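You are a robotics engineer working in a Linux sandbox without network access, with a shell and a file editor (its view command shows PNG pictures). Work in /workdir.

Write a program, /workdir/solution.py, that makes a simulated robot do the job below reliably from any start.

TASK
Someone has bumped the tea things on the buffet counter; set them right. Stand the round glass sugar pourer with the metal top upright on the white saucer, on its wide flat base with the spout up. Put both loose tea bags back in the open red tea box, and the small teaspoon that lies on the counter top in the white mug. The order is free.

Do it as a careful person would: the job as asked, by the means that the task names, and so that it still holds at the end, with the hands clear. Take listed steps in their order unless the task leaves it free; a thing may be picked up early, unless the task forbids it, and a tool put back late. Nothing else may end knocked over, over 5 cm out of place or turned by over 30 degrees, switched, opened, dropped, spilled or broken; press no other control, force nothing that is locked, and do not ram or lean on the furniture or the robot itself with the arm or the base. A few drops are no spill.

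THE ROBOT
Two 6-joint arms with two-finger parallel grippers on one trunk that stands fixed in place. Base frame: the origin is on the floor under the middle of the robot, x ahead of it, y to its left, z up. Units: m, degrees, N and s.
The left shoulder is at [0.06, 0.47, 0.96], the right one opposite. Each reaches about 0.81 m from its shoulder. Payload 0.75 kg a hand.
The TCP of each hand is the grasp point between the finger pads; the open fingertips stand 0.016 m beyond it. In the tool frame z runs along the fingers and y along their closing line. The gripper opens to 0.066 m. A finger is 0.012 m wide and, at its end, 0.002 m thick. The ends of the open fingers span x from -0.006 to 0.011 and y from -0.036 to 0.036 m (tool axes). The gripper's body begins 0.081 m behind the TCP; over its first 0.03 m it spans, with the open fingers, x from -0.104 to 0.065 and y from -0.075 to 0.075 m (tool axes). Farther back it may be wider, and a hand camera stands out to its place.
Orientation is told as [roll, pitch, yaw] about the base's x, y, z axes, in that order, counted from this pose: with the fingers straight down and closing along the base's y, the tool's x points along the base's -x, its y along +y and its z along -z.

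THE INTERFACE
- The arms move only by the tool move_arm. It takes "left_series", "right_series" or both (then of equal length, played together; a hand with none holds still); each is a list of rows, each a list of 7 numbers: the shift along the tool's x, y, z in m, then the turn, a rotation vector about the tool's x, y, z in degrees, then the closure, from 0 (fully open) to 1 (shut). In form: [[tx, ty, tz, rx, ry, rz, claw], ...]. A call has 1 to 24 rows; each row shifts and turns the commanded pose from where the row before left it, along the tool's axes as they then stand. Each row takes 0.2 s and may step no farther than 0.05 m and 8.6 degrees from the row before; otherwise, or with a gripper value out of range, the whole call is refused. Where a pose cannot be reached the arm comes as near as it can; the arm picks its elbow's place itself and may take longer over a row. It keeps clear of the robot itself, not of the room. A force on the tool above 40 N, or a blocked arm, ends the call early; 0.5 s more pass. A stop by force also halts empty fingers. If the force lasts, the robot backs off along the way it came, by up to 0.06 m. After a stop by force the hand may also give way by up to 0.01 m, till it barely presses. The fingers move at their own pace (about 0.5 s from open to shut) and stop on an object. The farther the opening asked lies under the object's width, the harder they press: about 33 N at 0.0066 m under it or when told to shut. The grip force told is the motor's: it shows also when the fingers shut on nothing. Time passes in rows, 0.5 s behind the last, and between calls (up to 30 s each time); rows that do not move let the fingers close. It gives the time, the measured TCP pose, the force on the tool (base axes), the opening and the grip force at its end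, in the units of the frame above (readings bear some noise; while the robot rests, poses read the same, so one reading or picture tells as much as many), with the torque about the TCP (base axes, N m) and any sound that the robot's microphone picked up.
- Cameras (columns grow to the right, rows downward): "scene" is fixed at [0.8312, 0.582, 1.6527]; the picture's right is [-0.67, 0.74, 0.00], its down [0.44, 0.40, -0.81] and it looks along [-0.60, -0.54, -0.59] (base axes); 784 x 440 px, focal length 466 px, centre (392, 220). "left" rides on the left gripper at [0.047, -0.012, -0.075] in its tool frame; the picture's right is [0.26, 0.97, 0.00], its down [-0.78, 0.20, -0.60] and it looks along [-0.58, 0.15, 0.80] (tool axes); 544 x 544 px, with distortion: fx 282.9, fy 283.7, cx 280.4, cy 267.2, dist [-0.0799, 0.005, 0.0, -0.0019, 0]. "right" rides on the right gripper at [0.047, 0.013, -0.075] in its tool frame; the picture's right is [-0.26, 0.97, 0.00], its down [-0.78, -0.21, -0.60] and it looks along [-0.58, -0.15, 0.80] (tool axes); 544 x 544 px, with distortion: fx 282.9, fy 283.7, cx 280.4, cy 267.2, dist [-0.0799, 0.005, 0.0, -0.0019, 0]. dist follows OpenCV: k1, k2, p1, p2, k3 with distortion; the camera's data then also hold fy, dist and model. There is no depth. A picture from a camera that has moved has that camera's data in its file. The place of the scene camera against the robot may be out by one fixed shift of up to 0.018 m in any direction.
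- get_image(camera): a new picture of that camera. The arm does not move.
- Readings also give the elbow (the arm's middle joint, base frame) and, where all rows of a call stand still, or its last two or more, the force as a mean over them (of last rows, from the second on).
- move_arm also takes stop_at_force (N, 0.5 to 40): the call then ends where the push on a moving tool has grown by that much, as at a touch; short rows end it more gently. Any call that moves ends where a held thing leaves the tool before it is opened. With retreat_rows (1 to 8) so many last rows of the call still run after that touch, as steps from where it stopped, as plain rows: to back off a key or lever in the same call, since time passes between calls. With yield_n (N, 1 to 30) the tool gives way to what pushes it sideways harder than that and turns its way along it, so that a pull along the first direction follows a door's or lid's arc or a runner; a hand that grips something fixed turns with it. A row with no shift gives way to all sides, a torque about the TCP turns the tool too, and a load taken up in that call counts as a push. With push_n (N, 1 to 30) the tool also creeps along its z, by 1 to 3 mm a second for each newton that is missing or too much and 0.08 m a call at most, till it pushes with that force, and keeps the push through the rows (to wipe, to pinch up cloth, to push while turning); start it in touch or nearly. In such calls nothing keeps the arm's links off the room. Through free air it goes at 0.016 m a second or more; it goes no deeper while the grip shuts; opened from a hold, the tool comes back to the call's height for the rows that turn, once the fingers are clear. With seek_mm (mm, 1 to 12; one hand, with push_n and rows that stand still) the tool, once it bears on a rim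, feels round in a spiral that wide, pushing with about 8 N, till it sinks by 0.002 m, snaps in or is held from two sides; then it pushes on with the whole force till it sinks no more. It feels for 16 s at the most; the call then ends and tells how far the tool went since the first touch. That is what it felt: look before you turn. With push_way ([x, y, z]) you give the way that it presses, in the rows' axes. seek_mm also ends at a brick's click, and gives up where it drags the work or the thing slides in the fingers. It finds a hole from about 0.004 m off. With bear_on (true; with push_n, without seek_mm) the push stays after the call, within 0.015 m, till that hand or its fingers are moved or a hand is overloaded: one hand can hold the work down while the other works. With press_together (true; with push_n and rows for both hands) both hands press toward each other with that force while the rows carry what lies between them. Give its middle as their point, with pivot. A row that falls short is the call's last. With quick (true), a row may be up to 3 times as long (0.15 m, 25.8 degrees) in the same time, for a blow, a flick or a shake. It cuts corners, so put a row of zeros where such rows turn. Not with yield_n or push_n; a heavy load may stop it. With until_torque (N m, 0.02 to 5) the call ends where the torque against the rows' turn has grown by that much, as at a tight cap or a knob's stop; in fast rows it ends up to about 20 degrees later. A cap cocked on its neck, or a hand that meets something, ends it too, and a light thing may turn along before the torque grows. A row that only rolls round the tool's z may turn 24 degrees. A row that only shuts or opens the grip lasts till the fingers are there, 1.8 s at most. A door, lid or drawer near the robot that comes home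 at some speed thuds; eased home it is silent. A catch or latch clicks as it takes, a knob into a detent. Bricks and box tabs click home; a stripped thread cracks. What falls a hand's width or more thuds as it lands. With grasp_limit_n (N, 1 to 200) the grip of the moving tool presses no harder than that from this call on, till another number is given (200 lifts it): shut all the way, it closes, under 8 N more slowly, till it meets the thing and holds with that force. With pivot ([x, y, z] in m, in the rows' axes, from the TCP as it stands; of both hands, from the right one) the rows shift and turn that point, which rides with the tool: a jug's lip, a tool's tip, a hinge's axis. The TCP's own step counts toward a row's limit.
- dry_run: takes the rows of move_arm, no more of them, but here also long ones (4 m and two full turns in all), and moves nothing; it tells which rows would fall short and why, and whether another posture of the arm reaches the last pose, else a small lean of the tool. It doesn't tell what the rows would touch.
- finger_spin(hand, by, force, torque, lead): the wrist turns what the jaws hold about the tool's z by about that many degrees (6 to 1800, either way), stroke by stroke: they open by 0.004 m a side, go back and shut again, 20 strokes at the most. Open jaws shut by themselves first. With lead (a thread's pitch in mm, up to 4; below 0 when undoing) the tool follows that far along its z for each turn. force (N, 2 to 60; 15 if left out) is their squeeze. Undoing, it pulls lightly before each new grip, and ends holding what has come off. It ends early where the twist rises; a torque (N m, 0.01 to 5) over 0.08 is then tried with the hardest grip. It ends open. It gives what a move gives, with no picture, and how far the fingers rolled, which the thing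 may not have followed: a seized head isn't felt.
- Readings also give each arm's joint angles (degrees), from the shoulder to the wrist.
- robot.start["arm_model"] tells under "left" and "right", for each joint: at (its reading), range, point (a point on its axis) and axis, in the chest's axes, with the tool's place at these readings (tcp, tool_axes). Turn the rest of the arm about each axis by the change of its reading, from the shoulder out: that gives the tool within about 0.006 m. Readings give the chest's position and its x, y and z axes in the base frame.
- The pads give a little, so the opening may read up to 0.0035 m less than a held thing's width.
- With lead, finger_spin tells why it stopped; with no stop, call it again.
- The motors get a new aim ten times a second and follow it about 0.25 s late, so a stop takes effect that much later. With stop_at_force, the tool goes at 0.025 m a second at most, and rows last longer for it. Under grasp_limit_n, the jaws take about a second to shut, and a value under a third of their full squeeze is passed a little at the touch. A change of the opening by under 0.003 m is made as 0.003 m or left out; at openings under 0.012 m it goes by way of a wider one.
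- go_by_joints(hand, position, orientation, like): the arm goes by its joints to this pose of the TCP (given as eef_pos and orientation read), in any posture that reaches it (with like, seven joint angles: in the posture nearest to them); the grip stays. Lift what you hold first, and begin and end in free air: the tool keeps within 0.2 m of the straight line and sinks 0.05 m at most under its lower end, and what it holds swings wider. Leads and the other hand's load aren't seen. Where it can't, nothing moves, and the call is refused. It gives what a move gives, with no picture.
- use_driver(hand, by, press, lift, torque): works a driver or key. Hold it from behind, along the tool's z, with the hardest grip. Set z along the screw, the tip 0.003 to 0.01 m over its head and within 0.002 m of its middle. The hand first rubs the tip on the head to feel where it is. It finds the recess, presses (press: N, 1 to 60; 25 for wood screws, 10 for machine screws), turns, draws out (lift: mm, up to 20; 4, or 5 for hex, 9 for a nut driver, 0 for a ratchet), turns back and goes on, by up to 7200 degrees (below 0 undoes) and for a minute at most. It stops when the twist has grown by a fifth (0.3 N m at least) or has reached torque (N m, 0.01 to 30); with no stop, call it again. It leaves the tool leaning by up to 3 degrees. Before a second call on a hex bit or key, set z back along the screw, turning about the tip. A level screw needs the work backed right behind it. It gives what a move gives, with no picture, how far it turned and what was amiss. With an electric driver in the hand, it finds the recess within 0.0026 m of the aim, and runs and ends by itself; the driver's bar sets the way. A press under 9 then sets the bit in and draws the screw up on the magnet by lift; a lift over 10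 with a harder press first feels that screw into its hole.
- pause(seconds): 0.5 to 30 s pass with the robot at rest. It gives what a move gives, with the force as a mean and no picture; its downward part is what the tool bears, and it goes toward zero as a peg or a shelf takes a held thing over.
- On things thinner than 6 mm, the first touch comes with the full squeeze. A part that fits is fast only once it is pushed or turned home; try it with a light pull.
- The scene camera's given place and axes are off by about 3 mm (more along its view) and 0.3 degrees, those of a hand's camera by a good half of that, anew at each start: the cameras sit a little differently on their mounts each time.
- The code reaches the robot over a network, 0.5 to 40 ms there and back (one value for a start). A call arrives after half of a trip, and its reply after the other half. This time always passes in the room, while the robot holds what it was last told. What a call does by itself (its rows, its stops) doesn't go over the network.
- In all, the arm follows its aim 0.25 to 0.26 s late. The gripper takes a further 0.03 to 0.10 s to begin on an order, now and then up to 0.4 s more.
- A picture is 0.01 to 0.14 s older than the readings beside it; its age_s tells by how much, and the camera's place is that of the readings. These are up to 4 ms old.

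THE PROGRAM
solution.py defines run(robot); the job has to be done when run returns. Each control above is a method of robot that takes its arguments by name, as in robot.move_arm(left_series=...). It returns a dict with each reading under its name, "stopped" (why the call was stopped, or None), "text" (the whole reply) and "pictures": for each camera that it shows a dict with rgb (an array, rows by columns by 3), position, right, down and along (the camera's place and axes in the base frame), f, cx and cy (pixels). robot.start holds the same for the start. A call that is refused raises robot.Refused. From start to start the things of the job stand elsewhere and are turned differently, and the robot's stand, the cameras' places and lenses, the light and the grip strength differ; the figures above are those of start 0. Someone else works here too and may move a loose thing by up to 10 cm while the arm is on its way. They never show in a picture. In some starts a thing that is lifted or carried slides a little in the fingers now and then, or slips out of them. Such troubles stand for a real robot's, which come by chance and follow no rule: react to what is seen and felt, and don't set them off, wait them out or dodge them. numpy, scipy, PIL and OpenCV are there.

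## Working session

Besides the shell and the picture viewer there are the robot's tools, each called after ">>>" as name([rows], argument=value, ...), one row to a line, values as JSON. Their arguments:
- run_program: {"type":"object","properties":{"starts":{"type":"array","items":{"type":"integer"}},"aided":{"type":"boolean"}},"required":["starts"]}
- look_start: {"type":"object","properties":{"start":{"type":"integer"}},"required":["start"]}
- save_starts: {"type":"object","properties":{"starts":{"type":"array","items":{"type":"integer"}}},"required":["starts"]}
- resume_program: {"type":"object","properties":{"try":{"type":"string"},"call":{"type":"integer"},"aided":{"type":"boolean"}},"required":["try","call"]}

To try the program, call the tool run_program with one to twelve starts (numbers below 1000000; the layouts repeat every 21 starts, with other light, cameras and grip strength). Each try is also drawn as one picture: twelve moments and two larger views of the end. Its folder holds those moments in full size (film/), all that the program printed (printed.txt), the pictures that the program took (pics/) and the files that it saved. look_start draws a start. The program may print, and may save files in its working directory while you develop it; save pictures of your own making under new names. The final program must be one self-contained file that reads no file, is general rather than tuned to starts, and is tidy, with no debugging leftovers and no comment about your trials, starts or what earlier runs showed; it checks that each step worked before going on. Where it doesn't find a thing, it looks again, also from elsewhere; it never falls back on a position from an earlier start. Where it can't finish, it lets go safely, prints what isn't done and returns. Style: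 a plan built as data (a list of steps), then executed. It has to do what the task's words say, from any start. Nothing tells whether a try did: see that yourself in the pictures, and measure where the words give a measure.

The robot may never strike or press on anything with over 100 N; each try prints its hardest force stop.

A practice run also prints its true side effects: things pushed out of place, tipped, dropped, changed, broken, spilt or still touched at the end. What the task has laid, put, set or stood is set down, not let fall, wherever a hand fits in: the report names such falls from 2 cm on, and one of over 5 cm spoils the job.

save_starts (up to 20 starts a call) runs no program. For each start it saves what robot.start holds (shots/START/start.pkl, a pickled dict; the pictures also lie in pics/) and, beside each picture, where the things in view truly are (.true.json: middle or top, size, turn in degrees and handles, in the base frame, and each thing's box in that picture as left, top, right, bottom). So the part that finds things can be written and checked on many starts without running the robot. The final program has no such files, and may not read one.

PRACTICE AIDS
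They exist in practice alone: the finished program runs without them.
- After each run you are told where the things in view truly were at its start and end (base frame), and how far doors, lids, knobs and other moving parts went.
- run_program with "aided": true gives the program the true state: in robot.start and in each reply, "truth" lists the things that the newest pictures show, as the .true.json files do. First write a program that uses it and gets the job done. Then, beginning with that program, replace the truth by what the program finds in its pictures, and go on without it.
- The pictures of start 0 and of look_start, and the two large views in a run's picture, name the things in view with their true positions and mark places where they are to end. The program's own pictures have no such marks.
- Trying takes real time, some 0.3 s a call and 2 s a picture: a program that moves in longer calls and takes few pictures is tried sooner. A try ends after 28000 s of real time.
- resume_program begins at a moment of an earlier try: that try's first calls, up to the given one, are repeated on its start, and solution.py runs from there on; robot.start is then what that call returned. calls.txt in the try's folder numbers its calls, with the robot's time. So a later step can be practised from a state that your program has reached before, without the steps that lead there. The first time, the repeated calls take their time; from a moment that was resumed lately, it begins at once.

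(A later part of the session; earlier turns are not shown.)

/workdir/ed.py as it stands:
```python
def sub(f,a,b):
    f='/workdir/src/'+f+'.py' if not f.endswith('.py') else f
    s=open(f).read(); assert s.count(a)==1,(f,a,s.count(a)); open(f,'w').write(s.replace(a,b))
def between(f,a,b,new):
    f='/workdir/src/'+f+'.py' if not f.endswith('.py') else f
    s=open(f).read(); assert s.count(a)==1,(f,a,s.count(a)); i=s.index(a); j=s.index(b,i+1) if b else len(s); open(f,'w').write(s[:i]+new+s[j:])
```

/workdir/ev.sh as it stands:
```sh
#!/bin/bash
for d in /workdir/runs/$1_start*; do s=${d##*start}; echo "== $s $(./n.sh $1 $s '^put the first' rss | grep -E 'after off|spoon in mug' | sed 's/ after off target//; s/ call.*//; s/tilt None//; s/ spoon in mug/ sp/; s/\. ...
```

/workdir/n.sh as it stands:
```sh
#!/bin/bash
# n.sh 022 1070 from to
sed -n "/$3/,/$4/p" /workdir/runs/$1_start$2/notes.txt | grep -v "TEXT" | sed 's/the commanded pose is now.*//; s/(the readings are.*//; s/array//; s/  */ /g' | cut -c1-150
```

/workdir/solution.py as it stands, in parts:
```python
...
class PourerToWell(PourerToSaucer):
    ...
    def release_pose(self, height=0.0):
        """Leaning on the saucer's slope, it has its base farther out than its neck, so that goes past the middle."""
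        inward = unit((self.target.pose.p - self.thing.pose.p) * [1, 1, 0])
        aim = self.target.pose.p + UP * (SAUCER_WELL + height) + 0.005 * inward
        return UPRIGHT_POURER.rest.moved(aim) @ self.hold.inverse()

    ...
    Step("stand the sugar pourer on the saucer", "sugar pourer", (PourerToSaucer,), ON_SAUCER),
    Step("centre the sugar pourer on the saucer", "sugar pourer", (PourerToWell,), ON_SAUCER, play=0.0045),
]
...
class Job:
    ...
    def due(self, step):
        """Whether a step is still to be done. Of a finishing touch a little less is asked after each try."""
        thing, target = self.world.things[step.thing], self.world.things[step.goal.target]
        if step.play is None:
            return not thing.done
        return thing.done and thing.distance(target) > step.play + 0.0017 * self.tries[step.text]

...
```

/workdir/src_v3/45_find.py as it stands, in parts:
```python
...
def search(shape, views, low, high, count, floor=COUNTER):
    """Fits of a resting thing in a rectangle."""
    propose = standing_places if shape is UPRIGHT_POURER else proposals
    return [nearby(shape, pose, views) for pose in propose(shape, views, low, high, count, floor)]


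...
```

>>> run_program(starts=[9469,9490,9511,9464,9450,9468,9462,9467], aided=true)

```text
start 9469: the program ran to its end; ended at 726 s after 303 calls; force stops 0; side effects: none; picture: runs/033_start9469/film.png
truly, at the start (base frame, m): sugar pourer middle [0.499, 0.055, 0.931], turned 173.0 degrees; saucer middle [0.358, 0.146, 0.91], turned -1.0 degrees; tea bag middle [0.368, 0.274, 0.905], turned 70.0 degrees; tea box middle [0.591, 0.271, 0.939], turned 113.0 degrees; tea bag middle [0.324, 0.362, 0.905], turned 44.0 degrees; teaspoon middle [0.392, 0.0, 0.907], turned 177.0 degrees; mug middle [0.376, -0.106, 0.947], turned 141.0 degrees; prune middle [0.395, 0.493, 0.948], turned -110.0 degrees; prune middle [0.41, 0.516, 0.957], turned -149.0 degrees; prune middle [0.4, 0.473, 0.932], turned -51.0 degrees; prune middle [0.411, 0.524, 0.941], turned -159.0 degrees; prune spoon middle [0.45, 0.431, 0.962], turned -82.0 degrees; prune middle [0.403, 0.503, 0.929], turned -107.0 degrees; prune middle [0.437, 0.534, 0.95], turned -178.0 degrees; prune middle [0.439, 0.495, 0.941], turned 177.0 degrees; prune middle [0.449, 0.512, 0.948], turned 175.0 degrees
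truly, at the end (base frame, m): sugar pourer middle [0.362, 0.15, 0.974], turned -132.0 degrees; saucer middle [0.358, 0.146, 0.91], turned -1.0 degrees; tea bag middle [0.611, 0.257, 0.929]; tea box middle [0.591, 0.271, 0.939], turned 113.0 degrees; teaspoon middle [0.405, -0.128, 0.969], turned 141.0 degrees; mug middle [0.376, -0.106, 0.947], turned 141.0 degrees; prune middle [0.395, 0.493, 0.948], turned -110.0 degrees; prune middle [0.41, 0.516, 0.957], turned -149.0 degrees; prune middle [0.4, 0.473, 0.932], turned -51.0 degrees; prune middle [0.411, 0.524, 0.941], turned -159.0 degrees; prune spoon middle [0.45, 0.431, 0.962], turned -82.0 degrees; prune middle [0.403, 0.503, 0.929], turned -107.0 degrees; prune middle [0.437, 0.534, 0.95], turned -178.0 degrees; prune middle [0.439, 0.495, 0.941], turned 177.0 degrees; prune middle [0.449, 0.512, 0.948], turned 175.0 degrees; walnut half middle [0.418, 0.624, 0.975], turned -84.0 degrees
A try to put the teaspoon in the mug was given up: something holds the hand up over the teaspoon.

start 9490: the program ran to its end; ended at 716 s after 312 calls; force stops 0; side effects: none; picture: runs/033_start9490/film.png
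truly, at the start (base frame, m): sugar pourer middle [0.499, 0.055, 0.931], turned 173.0 degrees; saucer middle [0.358, 0.146, 0.91], turned -1.0 degrees; tea bag middle [0.368, 0.274, 0.905], turned 70.0 degrees; tea box middle [0.591, 0.271, 0.939], turned 113.0 degrees; tea bag middle [0.324, 0.362, 0.905], turned 44.0 degrees; teaspoon middle [0.392, 0.0, 0.907], turned 177.0 degrees; mug middle [0.376, -0.106, 0.947], turned 141.0 degrees; prune middle [0.395, 0.493, 0.948], turned -110.0 degrees; prune middle [0.41, 0.516, 0.957], turned -149.0 degrees; prune middle [0.4, 0.473, 0.932], turned -51.0 degrees; prune middle [0.411, 0.524, 0.941], turned -159.0 degrees; prune spoon middle [0.45, 0.431, 0.962], turned -82.0 degrees; prune middle [0.437, 0.534, 0.95], turned -178.0 degrees; prune middle [0.439, 0.495, 0.941], turned 177.0 degrees; prune middle [0.449, 0.512, 0.948], turned 175.0 degrees; prune middle [0.43, 0.448, 0.929], turned 10.0 degrees
truly, at the end (base frame, m): sugar pourer middle [0.357, 0.149, 0.974], turned -123.0 degrees; saucer middle [0.358, 0.146, 0.91], turned -1.0 degrees; tea bag middle [0.605, 0.269, 0.927]; tea box middle [0.591, 0.271, 0.939], turned 113.0 degrees; tea bag middle [0.59, 0.313, 0.924]; teaspoon middle [0.392, -0.139, 0.971], turned 89.0 degrees; mug middle [0.376, -0.106, 0.947], turned 141.0 degrees; prune middle [0.395, 0.493, 0.948], turned -110.0 degrees; prune middle [0.41, 0.516, 0.957], turned -149.0 degrees; prune middle [0.4, 0.473, 0.932], turned -51.0 degrees; prune middle [0.411, 0.524, 0.941], turned -159.0 degrees; prune spoon middle [0.45, 0.431, 0.962], turned -82.0 degrees; prune middle [0.403, 0.503, 0.929], turned -107.0 degrees; prune middle [0.437, 0.534, 0.95], turned -178.0 degrees; prune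 middle [0.439, 0.495, 0.941], turned 177.0 degrees; prune middle [0.449, 0.512, 0.948], turned 175.0 degrees
A try to stand the sugar pourer on the saucer was given up: the left arm stopped: stopped in row 12 (left hand): the held thing left the tool; the commanded pose is now the measured one.

start 9511: the program ran to its end; ended at 442 s after 195 calls; force stops 0; side effects: none; picture: runs/033_start9511/film.png
truly, at the start (base frame, m): sugar pourer middle [0.499, 0.055, 0.931], turned 173.0 degrees; saucer middle [0.358, 0.146, 0.91], turned -1.0 degrees; tea bag middle [0.368, 0.274, 0.905], turned 70.0 degrees; tea box middle [0.591, 0.271, 0.939], turned 113.0 degrees; tea bag middle [0.324, 0.362, 0.905], turned 44.0 degrees; teaspoon middle [0.392, 0.0, 0.907], turned 177.0 degrees; mug middle [0.376, -0.106, 0.947], turned 141.0 degrees; prune middle [0.395, 0.493, 0.948], turned -110.0 degrees; prune middle [0.41, 0.516, 0.957], turned -149.0 degrees; prune middle [0.4, 0.473, 0.932], turned -51.0 degrees; prune middle [0.411, 0.524, 0.941], turned -159.0 degrees; prune spoon middle [0.45, 0.431, 0.962], turned -82.0 degrees; prune middle [0.403, 0.503, 0.929], turned -107.0 degrees; prune middle [0.437, 0.534, 0.95], turned -178.0 degrees; prune middle [0.439, 0.495, 0.941], turned 177.0 degrees; prune middle [0.449, 0.512, 0.948], turned 175.0 degrees
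truly, at the end (base frame, m): sugar pourer middle [0.358, 0.141, 0.974], turned -139.0 degrees; saucer middle [0.358, 0.146, 0.91], turned -1.0 degrees; tea box middle [0.591, 0.271, 0.939], turned 113.0 degrees; teaspoon middle [0.391, -0.14, 0.971], turned 91.0 degrees; mug middle [0.376, -0.106, 0.947], turned 141.0 degrees; prune middle [0.395, 0.493, 0.948], turned -110.0 degrees; prune middle [0.41, 0.516, 0.957], turned -149.0 degrees; prune middle [0.4, 0.473, 0.932], turned -51.0 degrees; prune middle [0.411, 0.524, 0.941], turned -159.0 degrees; prune spoon middle [0.45, 0.431, 0.962], turned -82.0 degrees; prune middle [0.403, 0.503, 0.929], turned -107.0 degrees; prune middle [0.437, 0.534, 0.95], turned -178.0 degrees; prune middle [0.439, 0.495, 0.941], turned 177.0 degrees; prune middle [0.449, 0.512, 0.948], turned 175.0 degrees; walnut half middle [0.418, 0.624, 0.975], turned -84.0 degrees; prune middle [0.43, 0.448, 0.929], turned 10.0 degrees

start 9464: the program ran to its end; ended at 614 s after 274 calls; force stops 2, the hardest at 40 N; side effects: none; picture: runs/033_start9464/film.png
truly, at the start (base frame, m): sugar pourer middle [0.546, -0.042, 0.93], turned 178.0 degrees; saucer middle [0.445, 0.03, 0.91], turned -1.0 degrees; tea bag middle [0.409, 0.178, 0.905], turned -47.0 degrees; tea box middle [0.53, 0.171, 0.939], turned 3.0 degrees; tea bag middle [0.346, 0.323, 0.905], turned -90.0 degrees; teaspoon middle [0.41, -0.093, 0.907], turned 178.0 degrees; mug middle [0.441, -0.198, 0.947], turned -47.0 degrees; walnut half middle [0.422, 0.519, 0.975], turned -80.0 degrees; walnut half middle [0.413, 0.521, 0.962], turned -161.0 degrees; walnut half middle [0.403, 0.569, 0.965], turned -100.0 degrees; walnut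 half middle [0.4, 0.588, 0.974], turned -170.0 degrees; prune middle [0.422, 0.411, 0.957], turned -145.0 degrees; walnut half middle [0.414, 0.531, 0.949], turned 124.0 degrees; walnut half middle [0.431, 0.565, 0.969], turned 132.0 degrees; walnut half middle [0.431, 0.545, 0.96], turned -43.0 degrees; prune middle [0.409, 0.387, 0.948], turned -106.0 degrees
truly, at the end (base frame, m): sugar pourer middle [0.449, 0.032, 0.974], turned -126.0 degrees; saucer middle [0.444, 0.029, 0.91], turned 1.0 degrees; tea bag middle [0.547, 0.167, 0.925]; tea box middle [0.53, 0.171, 0.939], turned 3.0 degrees; tea bag middle [0.552, 0.181, 0.927]; teaspoon middle [0.445, -0.198, 0.97], turned 134.0 degrees; mug middle [0.441, -0.198, 0.947], turned -47.0 degrees; walnut half middle [0.422, 0.519, 0.975], turned -80.0 degrees; walnut half middle [0.413, 0.521, 0.962], turned -161.0 degrees; walnut half middle [0.4, 0.588, 0.974], turned -170.0 degrees; walnut half middle [0.403, 0.569, 0.965], turned -100.0 degrees; prune middle [0.422, 0.411, 0.957], turned -145.0 degrees; walnut half middle [0.431, 0.565, 0.969], turned 132.0 degrees; walnut half middle [0.431, 0.545, 0.96], turned -43.0 degrees; prune middle [0.409, 0.387, 0.948], turned -106.0 degrees; walnut half middle [0.449, 0.517, 0.962], turned -169.0 degrees

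start 9450: the program ran to its end; ended at 417 s after 176 calls; force stops 0; side effects: none; picture: runs/033_start9450/film.png
truly, at the start (base frame, m): sugar pourer middle [0.464, -0.062, 0.931], turned 169.0 degrees; saucer middle [0.36, 0.022, 0.91], turned -93.0 degrees; tea bag middle [0.324, 0.167, 0.905], turned 35.0 degrees; tea box middle [0.577, 0.189, 0.939], turned 104.0 degrees; tea bag middle [0.311, 0.308, 0.905], turned -61.0 degrees; teaspoon middle [0.337, -0.109, 0.907], turned -177.0 degrees; mug middle [0.338, -0.206, 0.947], turned -179.0 degrees; walnut half middle [0.422, 0.511, 0.975], turned -88.0 degrees; walnut half middle [0.413, 0.514, 0.962], turned -170.0 degrees; prune middle [0.407, 0.404, 0.957], turned -153.0 degrees; walnut half middle [0.411, 0.563, 0.965], turned -108.0 degrees; walnut half middle [0.41, 0.582, 0.974], turned -179.0 degrees; walnut half middle [0.416, 0.524, 0.949], turned 116.0 degrees; prune middle [0.39, 0.382, 0.948], turned -114.0 degrees; walnut half middle [0.437, 0.555, 0.969], turned 123.0 degrees; walnut half middle [0.435, 0.536, 0.96], turned -51.0 degrees
truly, at the end (base frame, m): sugar pourer middle [0.362, 0.027, 0.974], turned -136.0 degrees; saucer middle [0.36, 0.022, 0.91], turned -93.0 degrees; tea box middle [0.577, 0.189, 0.939], turned 104.0 degrees; tea bag middle [0.596, 0.153, 0.934]; teaspoon middle [0.375, -0.214, 0.97], turned 144.0 degrees; mug middle [0.338, -0.206, 0.947], turned -179.0 degrees; walnut half middle [0.422, 0.511, 0.975], turned -88.0 degrees; walnut half middle [0.413, 0.514, 0.962], turned -170.0 degrees; prune middle [0.407, 0.404, 0.957], turned -153.0 degrees; walnut half middle [0.411, 0.563, 0.965], turned -108.0 degrees; walnut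 half middle [0.41, 0.582, 0.974], turned -179.0 degrees; walnut half middle [0.437, 0.555, 0.969], turned 123.0 degrees; prune middle [0.39, 0.382, 0.948], turned -114.0 degrees; walnut half middle [0.435, 0.536, 0.96], turned -51.0 degrees; walnut half middle [0.449, 0.505, 0.962], turned -177.0 degrees; prune middle [0.409, 0.412, 0.941], turned -163.0 degrees

start 9468: the program ran to its end; ended at 591 s after 258 calls; force stops 0; side effects: none; picture: runs/033_start9468/film.png
truly, at the start (base frame, m): sugar pourer middle [0.556, 0.033, 0.931], turned 24.0 degrees; saucer middle [0.44, 0.109, 0.91], turned -175.0 degrees; tea bag middle [0.397, 0.236, 0.905], turned -86.0 degrees; tea box middle [0.51, 0.244, 0.939], turned 5.0 degrees; tea bag middle [0.322, 0.319, 0.905], turned 84.0 degrees; teaspoon middle [0.44, -0.027, 0.907], turned 19.0 degrees; mug middle [0.399, -0.142, 0.947], turned 97.0 degrees; prune middle [0.394, 0.48, 0.957], turned -143.0 degrees; prune middle [0.382, 0.456, 0.948], turned -104.0 degrees; walnut half middle [0.39, 0.588, 0.975], turned -78.0 degrees; prune middle [0.394, 0.488, 0.941], turned -153.0 degrees; prune middle [0.419, 0.501, 0.95], turned -171.0 degrees; walnut half middle [0.381, 0.59, 0.962], turned -159.0 degrees; prune middle [0.389, 0.436, 0.932], turned -45.0 degrees; prune middle [0.433, 0.481, 0.948], turned -179.0 degrees; prune middle [0.425, 0.462, 0.941], turned -177.0 degrees
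truly, at the end (base frame, m): sugar pourer middle [0.437, 0.105, 0.974], turned -77.0 degrees; saucer middle [0.439, 0.11, 0.91], turned -174.0 degrees; tea box middle [0.51, 0.244, 0.939], turned 5.0 degrees; tea bag middle [0.537, 0.232, 0.938]; teaspoon middle [0.386, -0.146, 0.971], turned -43.0 degrees; mug middle [0.399, -0.142, 0.947], turned 97.0 degrees; prune middle [0.394, 0.48, 0.957], turned -143.0 degrees; prune middle [0.382, 0.456, 0.948], turned -104.0 degrees; walnut half middle [0.39, 0.588, 0.975], turned -78.0 degrees; prune middle [0.394, 0.488, 0.941], turned -153.0 degrees; prune middle [0.419, 0.501, 0.95], turned -171.0 degrees; walnut half middle [0.381, 0.59, 0.962], turned -159.0 degrees; prune middle [0.389, 0.436, 0.932], turned -45.0 degrees; prune middle [0.388, 0.466, 0.929], turned -101.0 degrees; prune middle [0.433, 0.481, 0.948], turned -179.0 degrees; prune middle [0.425, 0.462, 0.941], turned -177.0 degrees

start 9462: the program ran to its end; ended at 459 s after 195 calls; force stops 0; side effects: none; picture: runs/033_start9462/film.png
truly, at the start (base frame, m): sugar pourer middle [0.521, -0.052, 0.931], turned 176.0 degrees; saucer middle [0.42, 0.027, 0.91], turned -170.0 degrees; tea bag middle [0.39, 0.159, 0.905], turned 62.0 degrees; tea box middle [0.592, 0.166, 0.939], turned -96.0 degrees; tea bag middle [0.331, 0.273, 0.905], turned -55.0 degrees; teaspoon middle [0.37, -0.089, 0.907], turned -177.0 degrees; mug middle [0.422, -0.21, 0.947], turned -33.0 degrees; walnut half middle [0.417, 0.513, 0.975], turned -82.0 degrees; walnut half middle [0.408, 0.515, 0.962], turned -163.0 degrees; walnut half middle [0.397, 0.582, 0.974], turned -172.0 degrees; walnut half middle [0.4, 0.563, 0.965],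 turned -102.0 degrees; prune middle [0.413, 0.405, 0.957], turned -147.0 degrees; walnut half middle [0.41, 0.525, 0.949], turned 123.0 degrees; walnut half middle [0.427, 0.558, 0.969], turned 130.0 degrees; walnut half middle [0.427, 0.539, 0.96], turned -45.0 degrees; walnut half middle [0.444, 0.51, 0.962], turned -171.0 degrees
truly, at the end (base frame, m): sugar pourer middle [0.419, 0.027, 0.974], turned -88.0 degrees; saucer middle [0.419, 0.027, 0.91], turned -169.0 degrees; tea bag middle [0.606, 0.145, 0.931]; tea box middle [0.592, 0.166, 0.939], turned -96.0 degrees; tea bag middle [0.579, 0.143, 0.929]; teaspoon middle [0.422, -0.214, 0.97], turned 139.0 degrees; mug middle [0.422, -0.21, 0.947], turned -33.0 degrees; walnut half middle [0.417, 0.513, 0.975], turned -82.0 degrees; walnut half middle [0.408, 0.515, 0.962], turned -163.0 degrees; walnut half middle [0.397, 0.582, 0.974], turned -172.0 degrees; walnut half middle [0.4, 0.563, 0.965], turned -102.0 degrees; prune middle [0.413, 0.405, 0.957], turned -147.0 degrees; walnut half middle [0.427, 0.558, 0.969], turned 130.0 degrees; walnut half middle [0.427, 0.539, 0.96], turned -45.0 degrees; walnut half middle [0.444, 0.51, 0.962], turned -171.0 degrees; walnut half middle [0.406, 0.558, 0.951], turned 95.0 degrees

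start 9467: the program ran to its end; ended at 547 s after 247 calls; force stops 0; side effects: none; picture: runs/033_start9467/film.png
truly, at the start (base frame, m): sugar pourer middle [0.613, -0.111, 0.931], turned 168.0 degrees; saucer middle [0.49, 0.026, 0.91], turned 102.0 degrees; tea bag middle [0.464, 0.169, 0.905], turned -99.0 degrees; tea box middle [0.686, 0.088, 0.939], turned -173.0 degrees; tea bag middle [0.48, 0.272, 0.905], turned 178.0 degrees; teaspoon middle [0.453, -0.128, 0.907], turned 173.0 degrees; mug middle [0.452, -0.265, 0.947], turned -169.0 degrees; walnut half middle [0.58, 0.535, 0.974], turned 179.0 degrees; walnut half middle [0.59, 0.463, 0.975], turned -90.0 degrees; walnut half middle [0.581, 0.467, 0.962], turned -172.0 degrees; walnut half middle [0.58, 0.516, 0.965], turned -110.0 degrees; walnut half middle [0.584, 0.476, 0.949], turned 114.0 degrees; walnut half middle [0.586, 0.51, 0.951], turned 87.0 degrees; prune middle [0.571, 0.357, 0.957], turned -155.0 degrees; prune middle [0.554, 0.335, 0.948], turned -116.0 degrees; walnut half middle [0.586, 0.561, 0.965], turned -17.0 degrees
truly, at the end (base frame, m): sugar pourer middle [0.489, 0.021, 0.974], turned -104.0 degrees; saucer middle [0.49, 0.026, 0.91], turned 102.0 degrees; tea box middle [0.68, 0.083, 0.939], turned -171.0 degrees; teaspoon middle [0.488, -0.275, 0.971], turned 129.0 degrees; mug middle [0.452, -0.265, 0.947], turned -169.0 degrees; walnut half middle [0.58, 0.535, 0.974], turned 179.0 degrees; walnut half middle [0.59, 0.463, 0.975], turned -90.0 degrees; walnut half middle [0.581, 0.467, 0.962], turned -172.0 degrees; walnut half middle [0.58, 0.516, 0.965], turned -110.0 degrees; walnut half middle [0.586, 0.51, 0.951], turned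 87.0 degrees; walnut half middle [0.586, 0.561, 0.965], turned -17.0 degrees; prune middle [0.571, 0.357, 0.957], turned -155.0 degrees; prune middle [0.554, 0.335, 0.948], turned -116.0 degrees; walnut half middle [0.597, 0.568, 0.977], turned -161.0 degrees; walnut half middle [0.607, 0.506, 0.969], turned 122.0 degrees; walnut half middle [0.604, 0.487, 0.96], turned -53.0 degrees
```

```bash
cd /workdir; ./ev.sh 033; python3 x9.py 33; ./n.sh 033 9469 '^put the teaspoon' FAULT | head -14
```

```text
== 9450  [ 3 -14 -30]  [ 3 -14 -30]  sp 0.0588 [25 -8 70] tilt 67 [ 2 5 64] tilt 0
 find second tea bag 2.24 (([0.322, 0.243, 0.9 ]), 26) [0.0673 1.79 ]
== 9462  [ 13 -21 -8]  [ 14 -21 -8]  sp 0.0633 [ 15 -14 70] tilt 66 [-1 10 66] tilt 5 [ 0 0 64] tilt 0
== 9464  [ 17 -5 -13]  [ 17 -4 -14]  sp 0.0389 [19 -9 70] tilt 67 [ 4 -13 67] tilt 6 [-4 -5 64] tilt 0 [ 5 3 64] tilt 0
 STOPPED call 129 stopped in row 4 (left hand): the force on the tool passed its limit at 40 N 
 STOPPED call 130 stopped in row 3 (left hand): the force on the tool passed its limit at 40 N 
== 9467  [ 20 -2 -30]  [ 21 -2 -30]  sp 0.0666 [ 14 -16 71] tilt 69 [ 6 6 64] tilt 0 [-1 -5 64] tilt 0
 shut 0.0 23.1 [4.2 4.2 4.3]
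== 9468  [ 20 3 -31]  [ 20 3 -31]  sp 0.1012 [-13 12 71] tilt 67 [-1 11 66] tilt 5 [ 2 5 64] tilt 0 [-2 -5 64] tilt 0
== 9469  [ 20 -13 -10]  [ 20 -14 -10]  sp 0.0066 sp 0.1106 [11 -9 69] tilt 65 [-2 6 64] tilt 0 [ 0 -7 64] tilt 0 [ 4 4 64] tilt 0
TROUBLE something holds the hand up over the teaspoon 85
== 9490  [ 14 -3 -12]  [ 14 -2 -12]  sp 0.016 [ -2 -19 71] tilt 68 [ 2 8 64] tilt 0 [-2 -7 64] tilt 0 [-1 3 64] tilt 0
 STOPPED call 117 stopped in row 12 (left hand): the held thing left the tool; 
TROUBLE the left arm stopped: stopped in row 12 (left hand): the held thing left the tool; 
== 9511  [ 8 -20 -28]  [ 8 -19 -28]  sp 0.0318 [ -4 -22 71] tilt 69 [ 3 4 64] tilt 0 [ 0 -5 64] tilt 0
033 9467 108 cant -2 tilt -11 f1 al -49 side -1.2 z 6.0 pop 0.5 w 0.0 t 0 3 LOST +1 moved 0
033 9467 129 cant -2 tilt -10 f1 al -44 side -0.4 z 3.7 pop 0.2 w 7.4 t 3 2 open w7.1 z0.984 moved 14 t69
033 9462 87 cant -9 tilt -4 f1 al -42 side 1.6 z 4.3 pop -0.7 w 7.1 t 0 16 open w7.1 z0.974 moved 9 t66
033 9450 101 cant -10 tilt 10 f1 al -34 side 0.3 z 2.6 pop -0.1 w 6.7 t 0 1 open w6.7 z0.978 moved 17 t67
033 9511 94 cant -10 tilt -6 f1 al -27 side -0.1 z 3.1 pop -0.1 w 6.2 t 5 4 open w6.2 z0.986 moved 16 t69
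033 9468 88 cant 10 tilt 16 f1 al -38 side 0.4 z 4.4 pop -0.0 w 7.0 t 0 3 open w7.0 z0.977 moved 14 t67
033 9490 90 cant -10 tilt -6 f1 al -29 side -0.7 z 3.4 pop 0.2 w 6.3 t 0 0 open w6.3 z0.986 moved 16 t68
033 9469 134 cant 10 tilt -5 f0 al -29 side 2.2 z 3.6 pop 0.2 w 6.5 t 0 1 open w6.5 z0.985 moved 16 t65
033 9464 101 cant -11 tilt -6 f1 al -30 side 0.4 z 4.3 pop -0.2 w 6.3 t 0 0 open w6.3 z0.984 moved 15 t67
put the teaspoon in the mug 79
 plan right SpoonToMug 17.4 [ -0.042 29.006 5.652 0.03 180. ] 0
 plan left SpoonToMug 8.7 [ -0.029 5.31 10.246 0.03 180. ] 0
 gripgap 16.6 [-51. 46. 46. -3. 77. -49.]
 find teaspoon 2.64 (([ 0.398, -0.002, 0.9 ]), 176) [0.0008 0.7766]
 neighbour sugar pourer 2.28 0.81 [-0.13 -0.05 0.12]
 neighbour sugar pourer 2.58 0.35 [-0.13 -0.05 0.09]
 confirm teaspoon 0.2631 [0.0009 1.0332]
 down [1.3 0.8 6.7] [ 7.2 -8.2 -0.2] 44
TROUBLE something holds the hand up over the teaspoon 85
FAULT something holds the hand up over the teaspoon
put the teaspoon in the mug 122
 plan right SpoonToMug 21.1 [ -0.045 33.065 5.315 0.03 180. ] 0
 plan left SpoonToMug 8.8 [-0.03 4.837 10.3 0.03 0. ] 0
```

```bash
cd /workdir && cat > y3.py <<'E'
import glob,re,numpy as np
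rows=[]
for f in sorted(glob.glob('runs/0[23]*/notes.txt')):
    if int(f[5:8])<25: continue
    last=None; true=None
    for l in open(f):
        v=lambda:np.array(re.search(r'\[(.*?)\]',l).group(1).split(),float)[:2]
        if l.strip().startswith('stands'):
            last=v()
            if true is not None and survey: rows.append(('S',np.linalg.norm(last),np.linalg.norm(true),tilt)); true=None
        elif 'after off target' in l and last is not None and re.search(r' 6[4-7]\.\] tilt \d ',l):
            true=v(); tilt=int(re.search(r'tilt (\d+)',l).group(1)); rows.append(('C',np.linalg.norm(last),np.linalg.norm(true),tilt)); survey=True
        elif 'PourerTo' in l: survey=False
for k in 'CS':
    for t in (0,1):
        print(k,'tilted' if t else 'flat',' '.join('%.1f/%.0f'%(r[1],r[2]) for r in sorted(rows,key=lambda r:r[1]) if r[0]==k and (r[3]>1)==t))
E
python3 y3.py
```

```text
C flat 0.6/2 1.2/0 1.7/6 1.8/3 1.8/2 1.9/3 2.2/1 3.0/4 3.2/2 3.4/2 3.5/1 3.5/5 3.6/6 3.6/3 3.7/6 3.7/4 3.7/6 3.8/4 3.9/3 4.0/1 4.1/3 4.5/5 4.5/4 5.0/4 5.0/5 5.1/6 5.3/4 5.6/4 5.6/5 5.8/4 6.0/9 6.1/8 6.3/5 6.4/7 6.5/6 6.5/7 6.5/8 6.8/6 7.0/5 7.1/9 7.2/8 7.3/7 7.5/8 7.7/8 7.9/8 8.0/5 8.2/6 8.7/10 8.8/7 8.9/9 9.0/9 9.1/10 9.4/9 9.6/9 9.8/9 10.0/8 10.4/8 10.5/8 10.7/8 10.9/9 11.1/9 11.8/9
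C tilted 5.6/10 6.1/8 6.3/9 6.4/12 6.6/9 6.9/11 7.1/9 8.1/11 9.6/12 10.7/11 11.1/11 11.7/12 12.2/14 12.8/15 13.3/14 13.4/14 13.5/17
S flat 0.3/1 0.4/2 0.5/0 1.0/1 1.9/2 2.4/2 2.6/3 2.6/3 2.6/1 2.7/3 2.7/2 2.8/3 2.9/4 3.4/4 3.6/4 3.8/5 4.0/3 4.1/6 4.2/4 4.2/4 4.3/4 4.4/5 4.4/4 4.9/6 5.0/5 5.1/5 5.1/4 5.4/6 5.9/6 6.2/5 6.3/6 6.5/7 6.7/9 7.0/6 7.3/7 7.3/8 7.4/7 7.5/8 7.6/8 7.6/6 7.8/7 7.9/9 9.5/9 9.6/9 9.7/9 9.9/9 10.6/9
S tilted 5.2/9 5.8/8 6.5/12 6.9/12 7.0/9 7.0/9 7.5/11 7.6/11 8.3/12 8.5/14 9.0/15
```

```bash
cd /workdir && cat im.py; sed -n '/^def spoon_in/,/^def [a-z_]*(/p;/^def detail_in/,/^def /p' src/45_find.py src/50_room.py | head -60; for r in "033 9469" "033 9490" "032 8461" "033 9511"; do ./n.sh $r '^put the teaspoon' '^stand' | grep -E 'check view|spoon in|after off' | tr '\n' ' '; echo; done
```

```text
"""im.py RUN from to [scale]: sheet of the recorded pictures"""
import sys,glob,cv2,numpy as np,re
run,a,b=sys.argv[1],int(sys.argv[2]),int(sys.argv[3]); sc=float(sys.argv[4]) if len(sys.argv)>4 else .6
F=sorted((int(re.search(r'im_(\d+)_',f)[1]),f) for f in glob.glob(f'/workdir/runs/{run}/im_*')); ims=[]
for c,f in F:
    if a<=c<=b:
        im=cv2.resize(cv2.imdecode(np.fromfile(f,np.uint8),1),(int(544*sc),)*2,interpolation=cv2.INTER_AREA); cv2.putText(im,str(c),(5,22),0,.7,(0,255,0),2); ims.append(im)
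cols=min(len(ims),int(1700/544/sc)); ims+=[ims[0]*0]*(-len(ims)%cols)
cv2.imwrite('/workdir/pics/m.png',np.vstack([np.hstack(ims[k:k+cols]) for k in range(0,len(ims),cols)])[...,::-1])
def detail_in(mug, view):
    """How much fine detail shows inside the mug, which, when empty, is smooth but for the edge of its floor."""
    mouth, floor, foot = (view.covered([mug.apply(ring(*disc))], 0)
                          for disc in ((0.03, MUG_HEIGHT), (0.026, MUG_FLOOR), (0.042, MUG_FLOOR)))
    sharp, soft = (cv2.GaussianBlur(view.tone(BRIGHT), (0, 0), blur) for blur in (1, 2))
    return np.percentile(np.r_[0, np.abs(sharp - soft)[mouth & view.free & (floor | ~foot)]], 95)


def spoon_in(mug, view):
def spoon_in(mug, view):
    """The spoon as it leans in the mug, from the clearest straight edge that runs over the rim to the inside."""
    yaws, skews = np.mgrid[0:360:1.5, -39:40:2].reshape(2, -1)
    crossings = Pose(mug.p + rot_z(yaws) @ [-0.036, 0, MUG_HEIGHT], rot_z(yaws + skews))
    pixels = view.project(crossings.apply(np.linspace([-0.02, 0, 0], [0.03, 0, 0], 30)))
    along = unit(pixels[:, -1:] - pixels[:, :1])
    rise = view.edges(BRIGHT, 1, pixels)
    across = rise[..., 0] * along[..., 1] - rise[..., 1] * along[..., 0]
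    scores = np.percentile(np.abs(across) - np.abs((rise * along).sum(-1)), 30, axis=1)
    leaning = Pose(crossings.p[scores.argmax()], rot_z(yaws[scores.argmax()]) @ rot_y(66))
    return Find(scores.max() * detail_in(mug, view), leaning @ LEVEL.moved([0.026, 0, -0.005]))


def landmark(shape, pose, views):
put the teaspoon in the mug 79  spoon in mug 0.0066 put the teaspoon in the mug 122  check view [-0.05 0.15 0.99] 0.19 0.9545  spoon in mug 0.1106  after off target [11. -9. 69.] tilt 65 call 154 
put the teaspoon in the mug 81  check view [-0.25 0.71 0.66] 0.21 1.0  spoon in mug 0.016  after off target [ -2. -19. 71.] tilt 68 call 106 
put the teaspoon in the mug 83  spoon in mug 0.0073 put the teaspoon in the mug 134  check view [-0.26 0.71 0.65] 0.2 0.9545  spoon in mug 0.0171  after off target [ -5. -22. 71.] tilt 69 call 163 
put the teaspoon in the mug 81  check view [-0.3 0.66 0.69] 0.23 0.9545  spoon in mug 0.0318  after off target [ -4. -22. 71.] tilt 69 call 108 
```

```bash
cd /workdir && python3 - <<'E'
from ed import *
sub('60_job',"step.play + 0.0017 *","step.play + 0.0015 *")
sub('60_job',"play=0.0045","play=0.005")
sub('57_ways',"0.005 * inward","0.0045 * inward")
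E
python3 final.py; cp solution.py final_v4.py.txt; rm -rf src_v4; cp -r src src_v4; sed -n 1,24p solution.py; grep -nE 'start [0-9]|trial|earlier|truth|open\(|pickle|dbg|TODO' solution.py; sed -n '/^class SpoonToMug/,/^class PourerToSaucer/p' solution.py
```

```text
unused in saucer_edges {'eye'}
unused in bag_edges {'eye'}
unused in spoon_edges {'eye'}
unused in lift {'space'}
once ['run'] 1945 lines
"""Sets the tea things right: tea bags into the box, teaspoon into the mug, sugar pourer upright onto the saucer.

The job is the list of steps in PLAN. Both hand cameras first survey the counter, which calibrates the arms and
gives the things and the free space around them. For each step a grip and a release are planned, the thing and its
target get a fresh look, and the result is checked in a picture. A new survey follows each fault and the last step.

Lengths are in m and angles in degrees, in the base frame, unless said otherwise.
"""

import contextlib
import copy
import functools
import itertools
import math
import operator
from typing import NamedTuple

import cv2
import numpy as np
from scipy import ndimage, optimize
from scipy.spatial.transform import Rotation

# ---------------------------------------------------------------- kinematics

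1499:        trial = Thing("", shape, pose=find.pose)
1501:        covered = heights[trial.heights() > 0] > COUNTER
1502:        seen = np.any([view.sees(view.project(trial.outline())) for view in views], 0)
1503:        on_counter = self.corner is None or self.corner.local(trial.pose.p)[:2].min() > 0
class SpoonToMug(Transfer):
    """The spoon is taken by its handle and stood in the mug, bowl first."""
    widths, force, let_go, entry, inside = (0.0005, 0.014), 30, 0.02, 0.1, True
    clearance = 0.0005
    outline = np.r_[spoon_bowl(1, 0.008, 10), elements(SPOON_BACK, 0.008)[0]]
    grip_bounds = [(-0.045, 0.015), (-50, 50), (-14, 14), (0.016, 0.03)]
    release_bounds = [[(-0.018, 0.018), (-0.018, 0.018), (0.004, 0.03), (yaw - 80, yaw + 80), (-25, 25), (-25, 25)]
                      for yaw in (-120, 0, 120)]

    def grips(self, along, tilt, cant, opening, flip):
        """Toward the handle's low end, the upper one of two canted fingers passes over it and rolls it over."""
        safe_cant = np.interp(along, (-0.045, 0), (5, 14)) + np.interp(tilt, (3, 10), (3, 0))
        too_canted = np.maximum(np.abs(cant) - safe_cant, 0)
        cost = (((along + 0.025) / 0.02) ** 2 + (tilt / 50) ** 2 + (cant / 8) ** 2 + too_canted ** 2
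                + (0.03 - opening) / 0.01)
        return self.flat_grips(along, tilt, cant, opening, flip), opening, cost

    def releases(self, hold, x, y, drop, yaw, tilt, cant):
        """The bowl goes to x and y. A handle that has rolled onto its flat side leaves the bowl's place in doubt."""
        spoons = self.lowered(x, y, rot_z(yaw) @ rot_x(cant) @ rot_y(90 + tilt), MUG_FLOOR + drop)
        spoons = spoons.moved(-spoons.R @ [0.055, 0, 0.006] * [1, 1, 0])
        return spoons @ hold.inverse(), hold, (drop / 0.005 + (np.maximum(drop - 0.015, 0) / 0.004) ** 2
                                               + (np.hypot(x, y) / (0.004 if self.rolled() else 0.012)) ** 2)

    def rolled(self):
        return self.hold is not None and self.arm.opening < 0.003

    def free_place(self, space):
        """A spoon that has rolled meets the counter with its bowl's edge, and so a little sooner."""
        return super().free_place(space).moved(0.008 * self.rolled() * UP)

    def close(self, height):
        """Canted fingers leave the counter as they close, so the hand follows them down before the last bit."""
        wide = self.grip
        self.grip = (*wide[:3], 0.01, wide[4])
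        self.arm.set_opening(0.013, still=2)
        self.arm.go_through(self.grip_pose(height), speed=0.1)
        super().close(height)
        self.grip = wide


class PourerToSaucer(Transfer):
```

```bash
cd /workdir && sed -i 's/\btrial\b/guess/g' src/58_world.py && python3 final.py | tail -1; cp solution.py final_v4.py.txt; rm -rf src_v4; cp -r src src_v4
```

```text
once ['run'] 1945 lines
```

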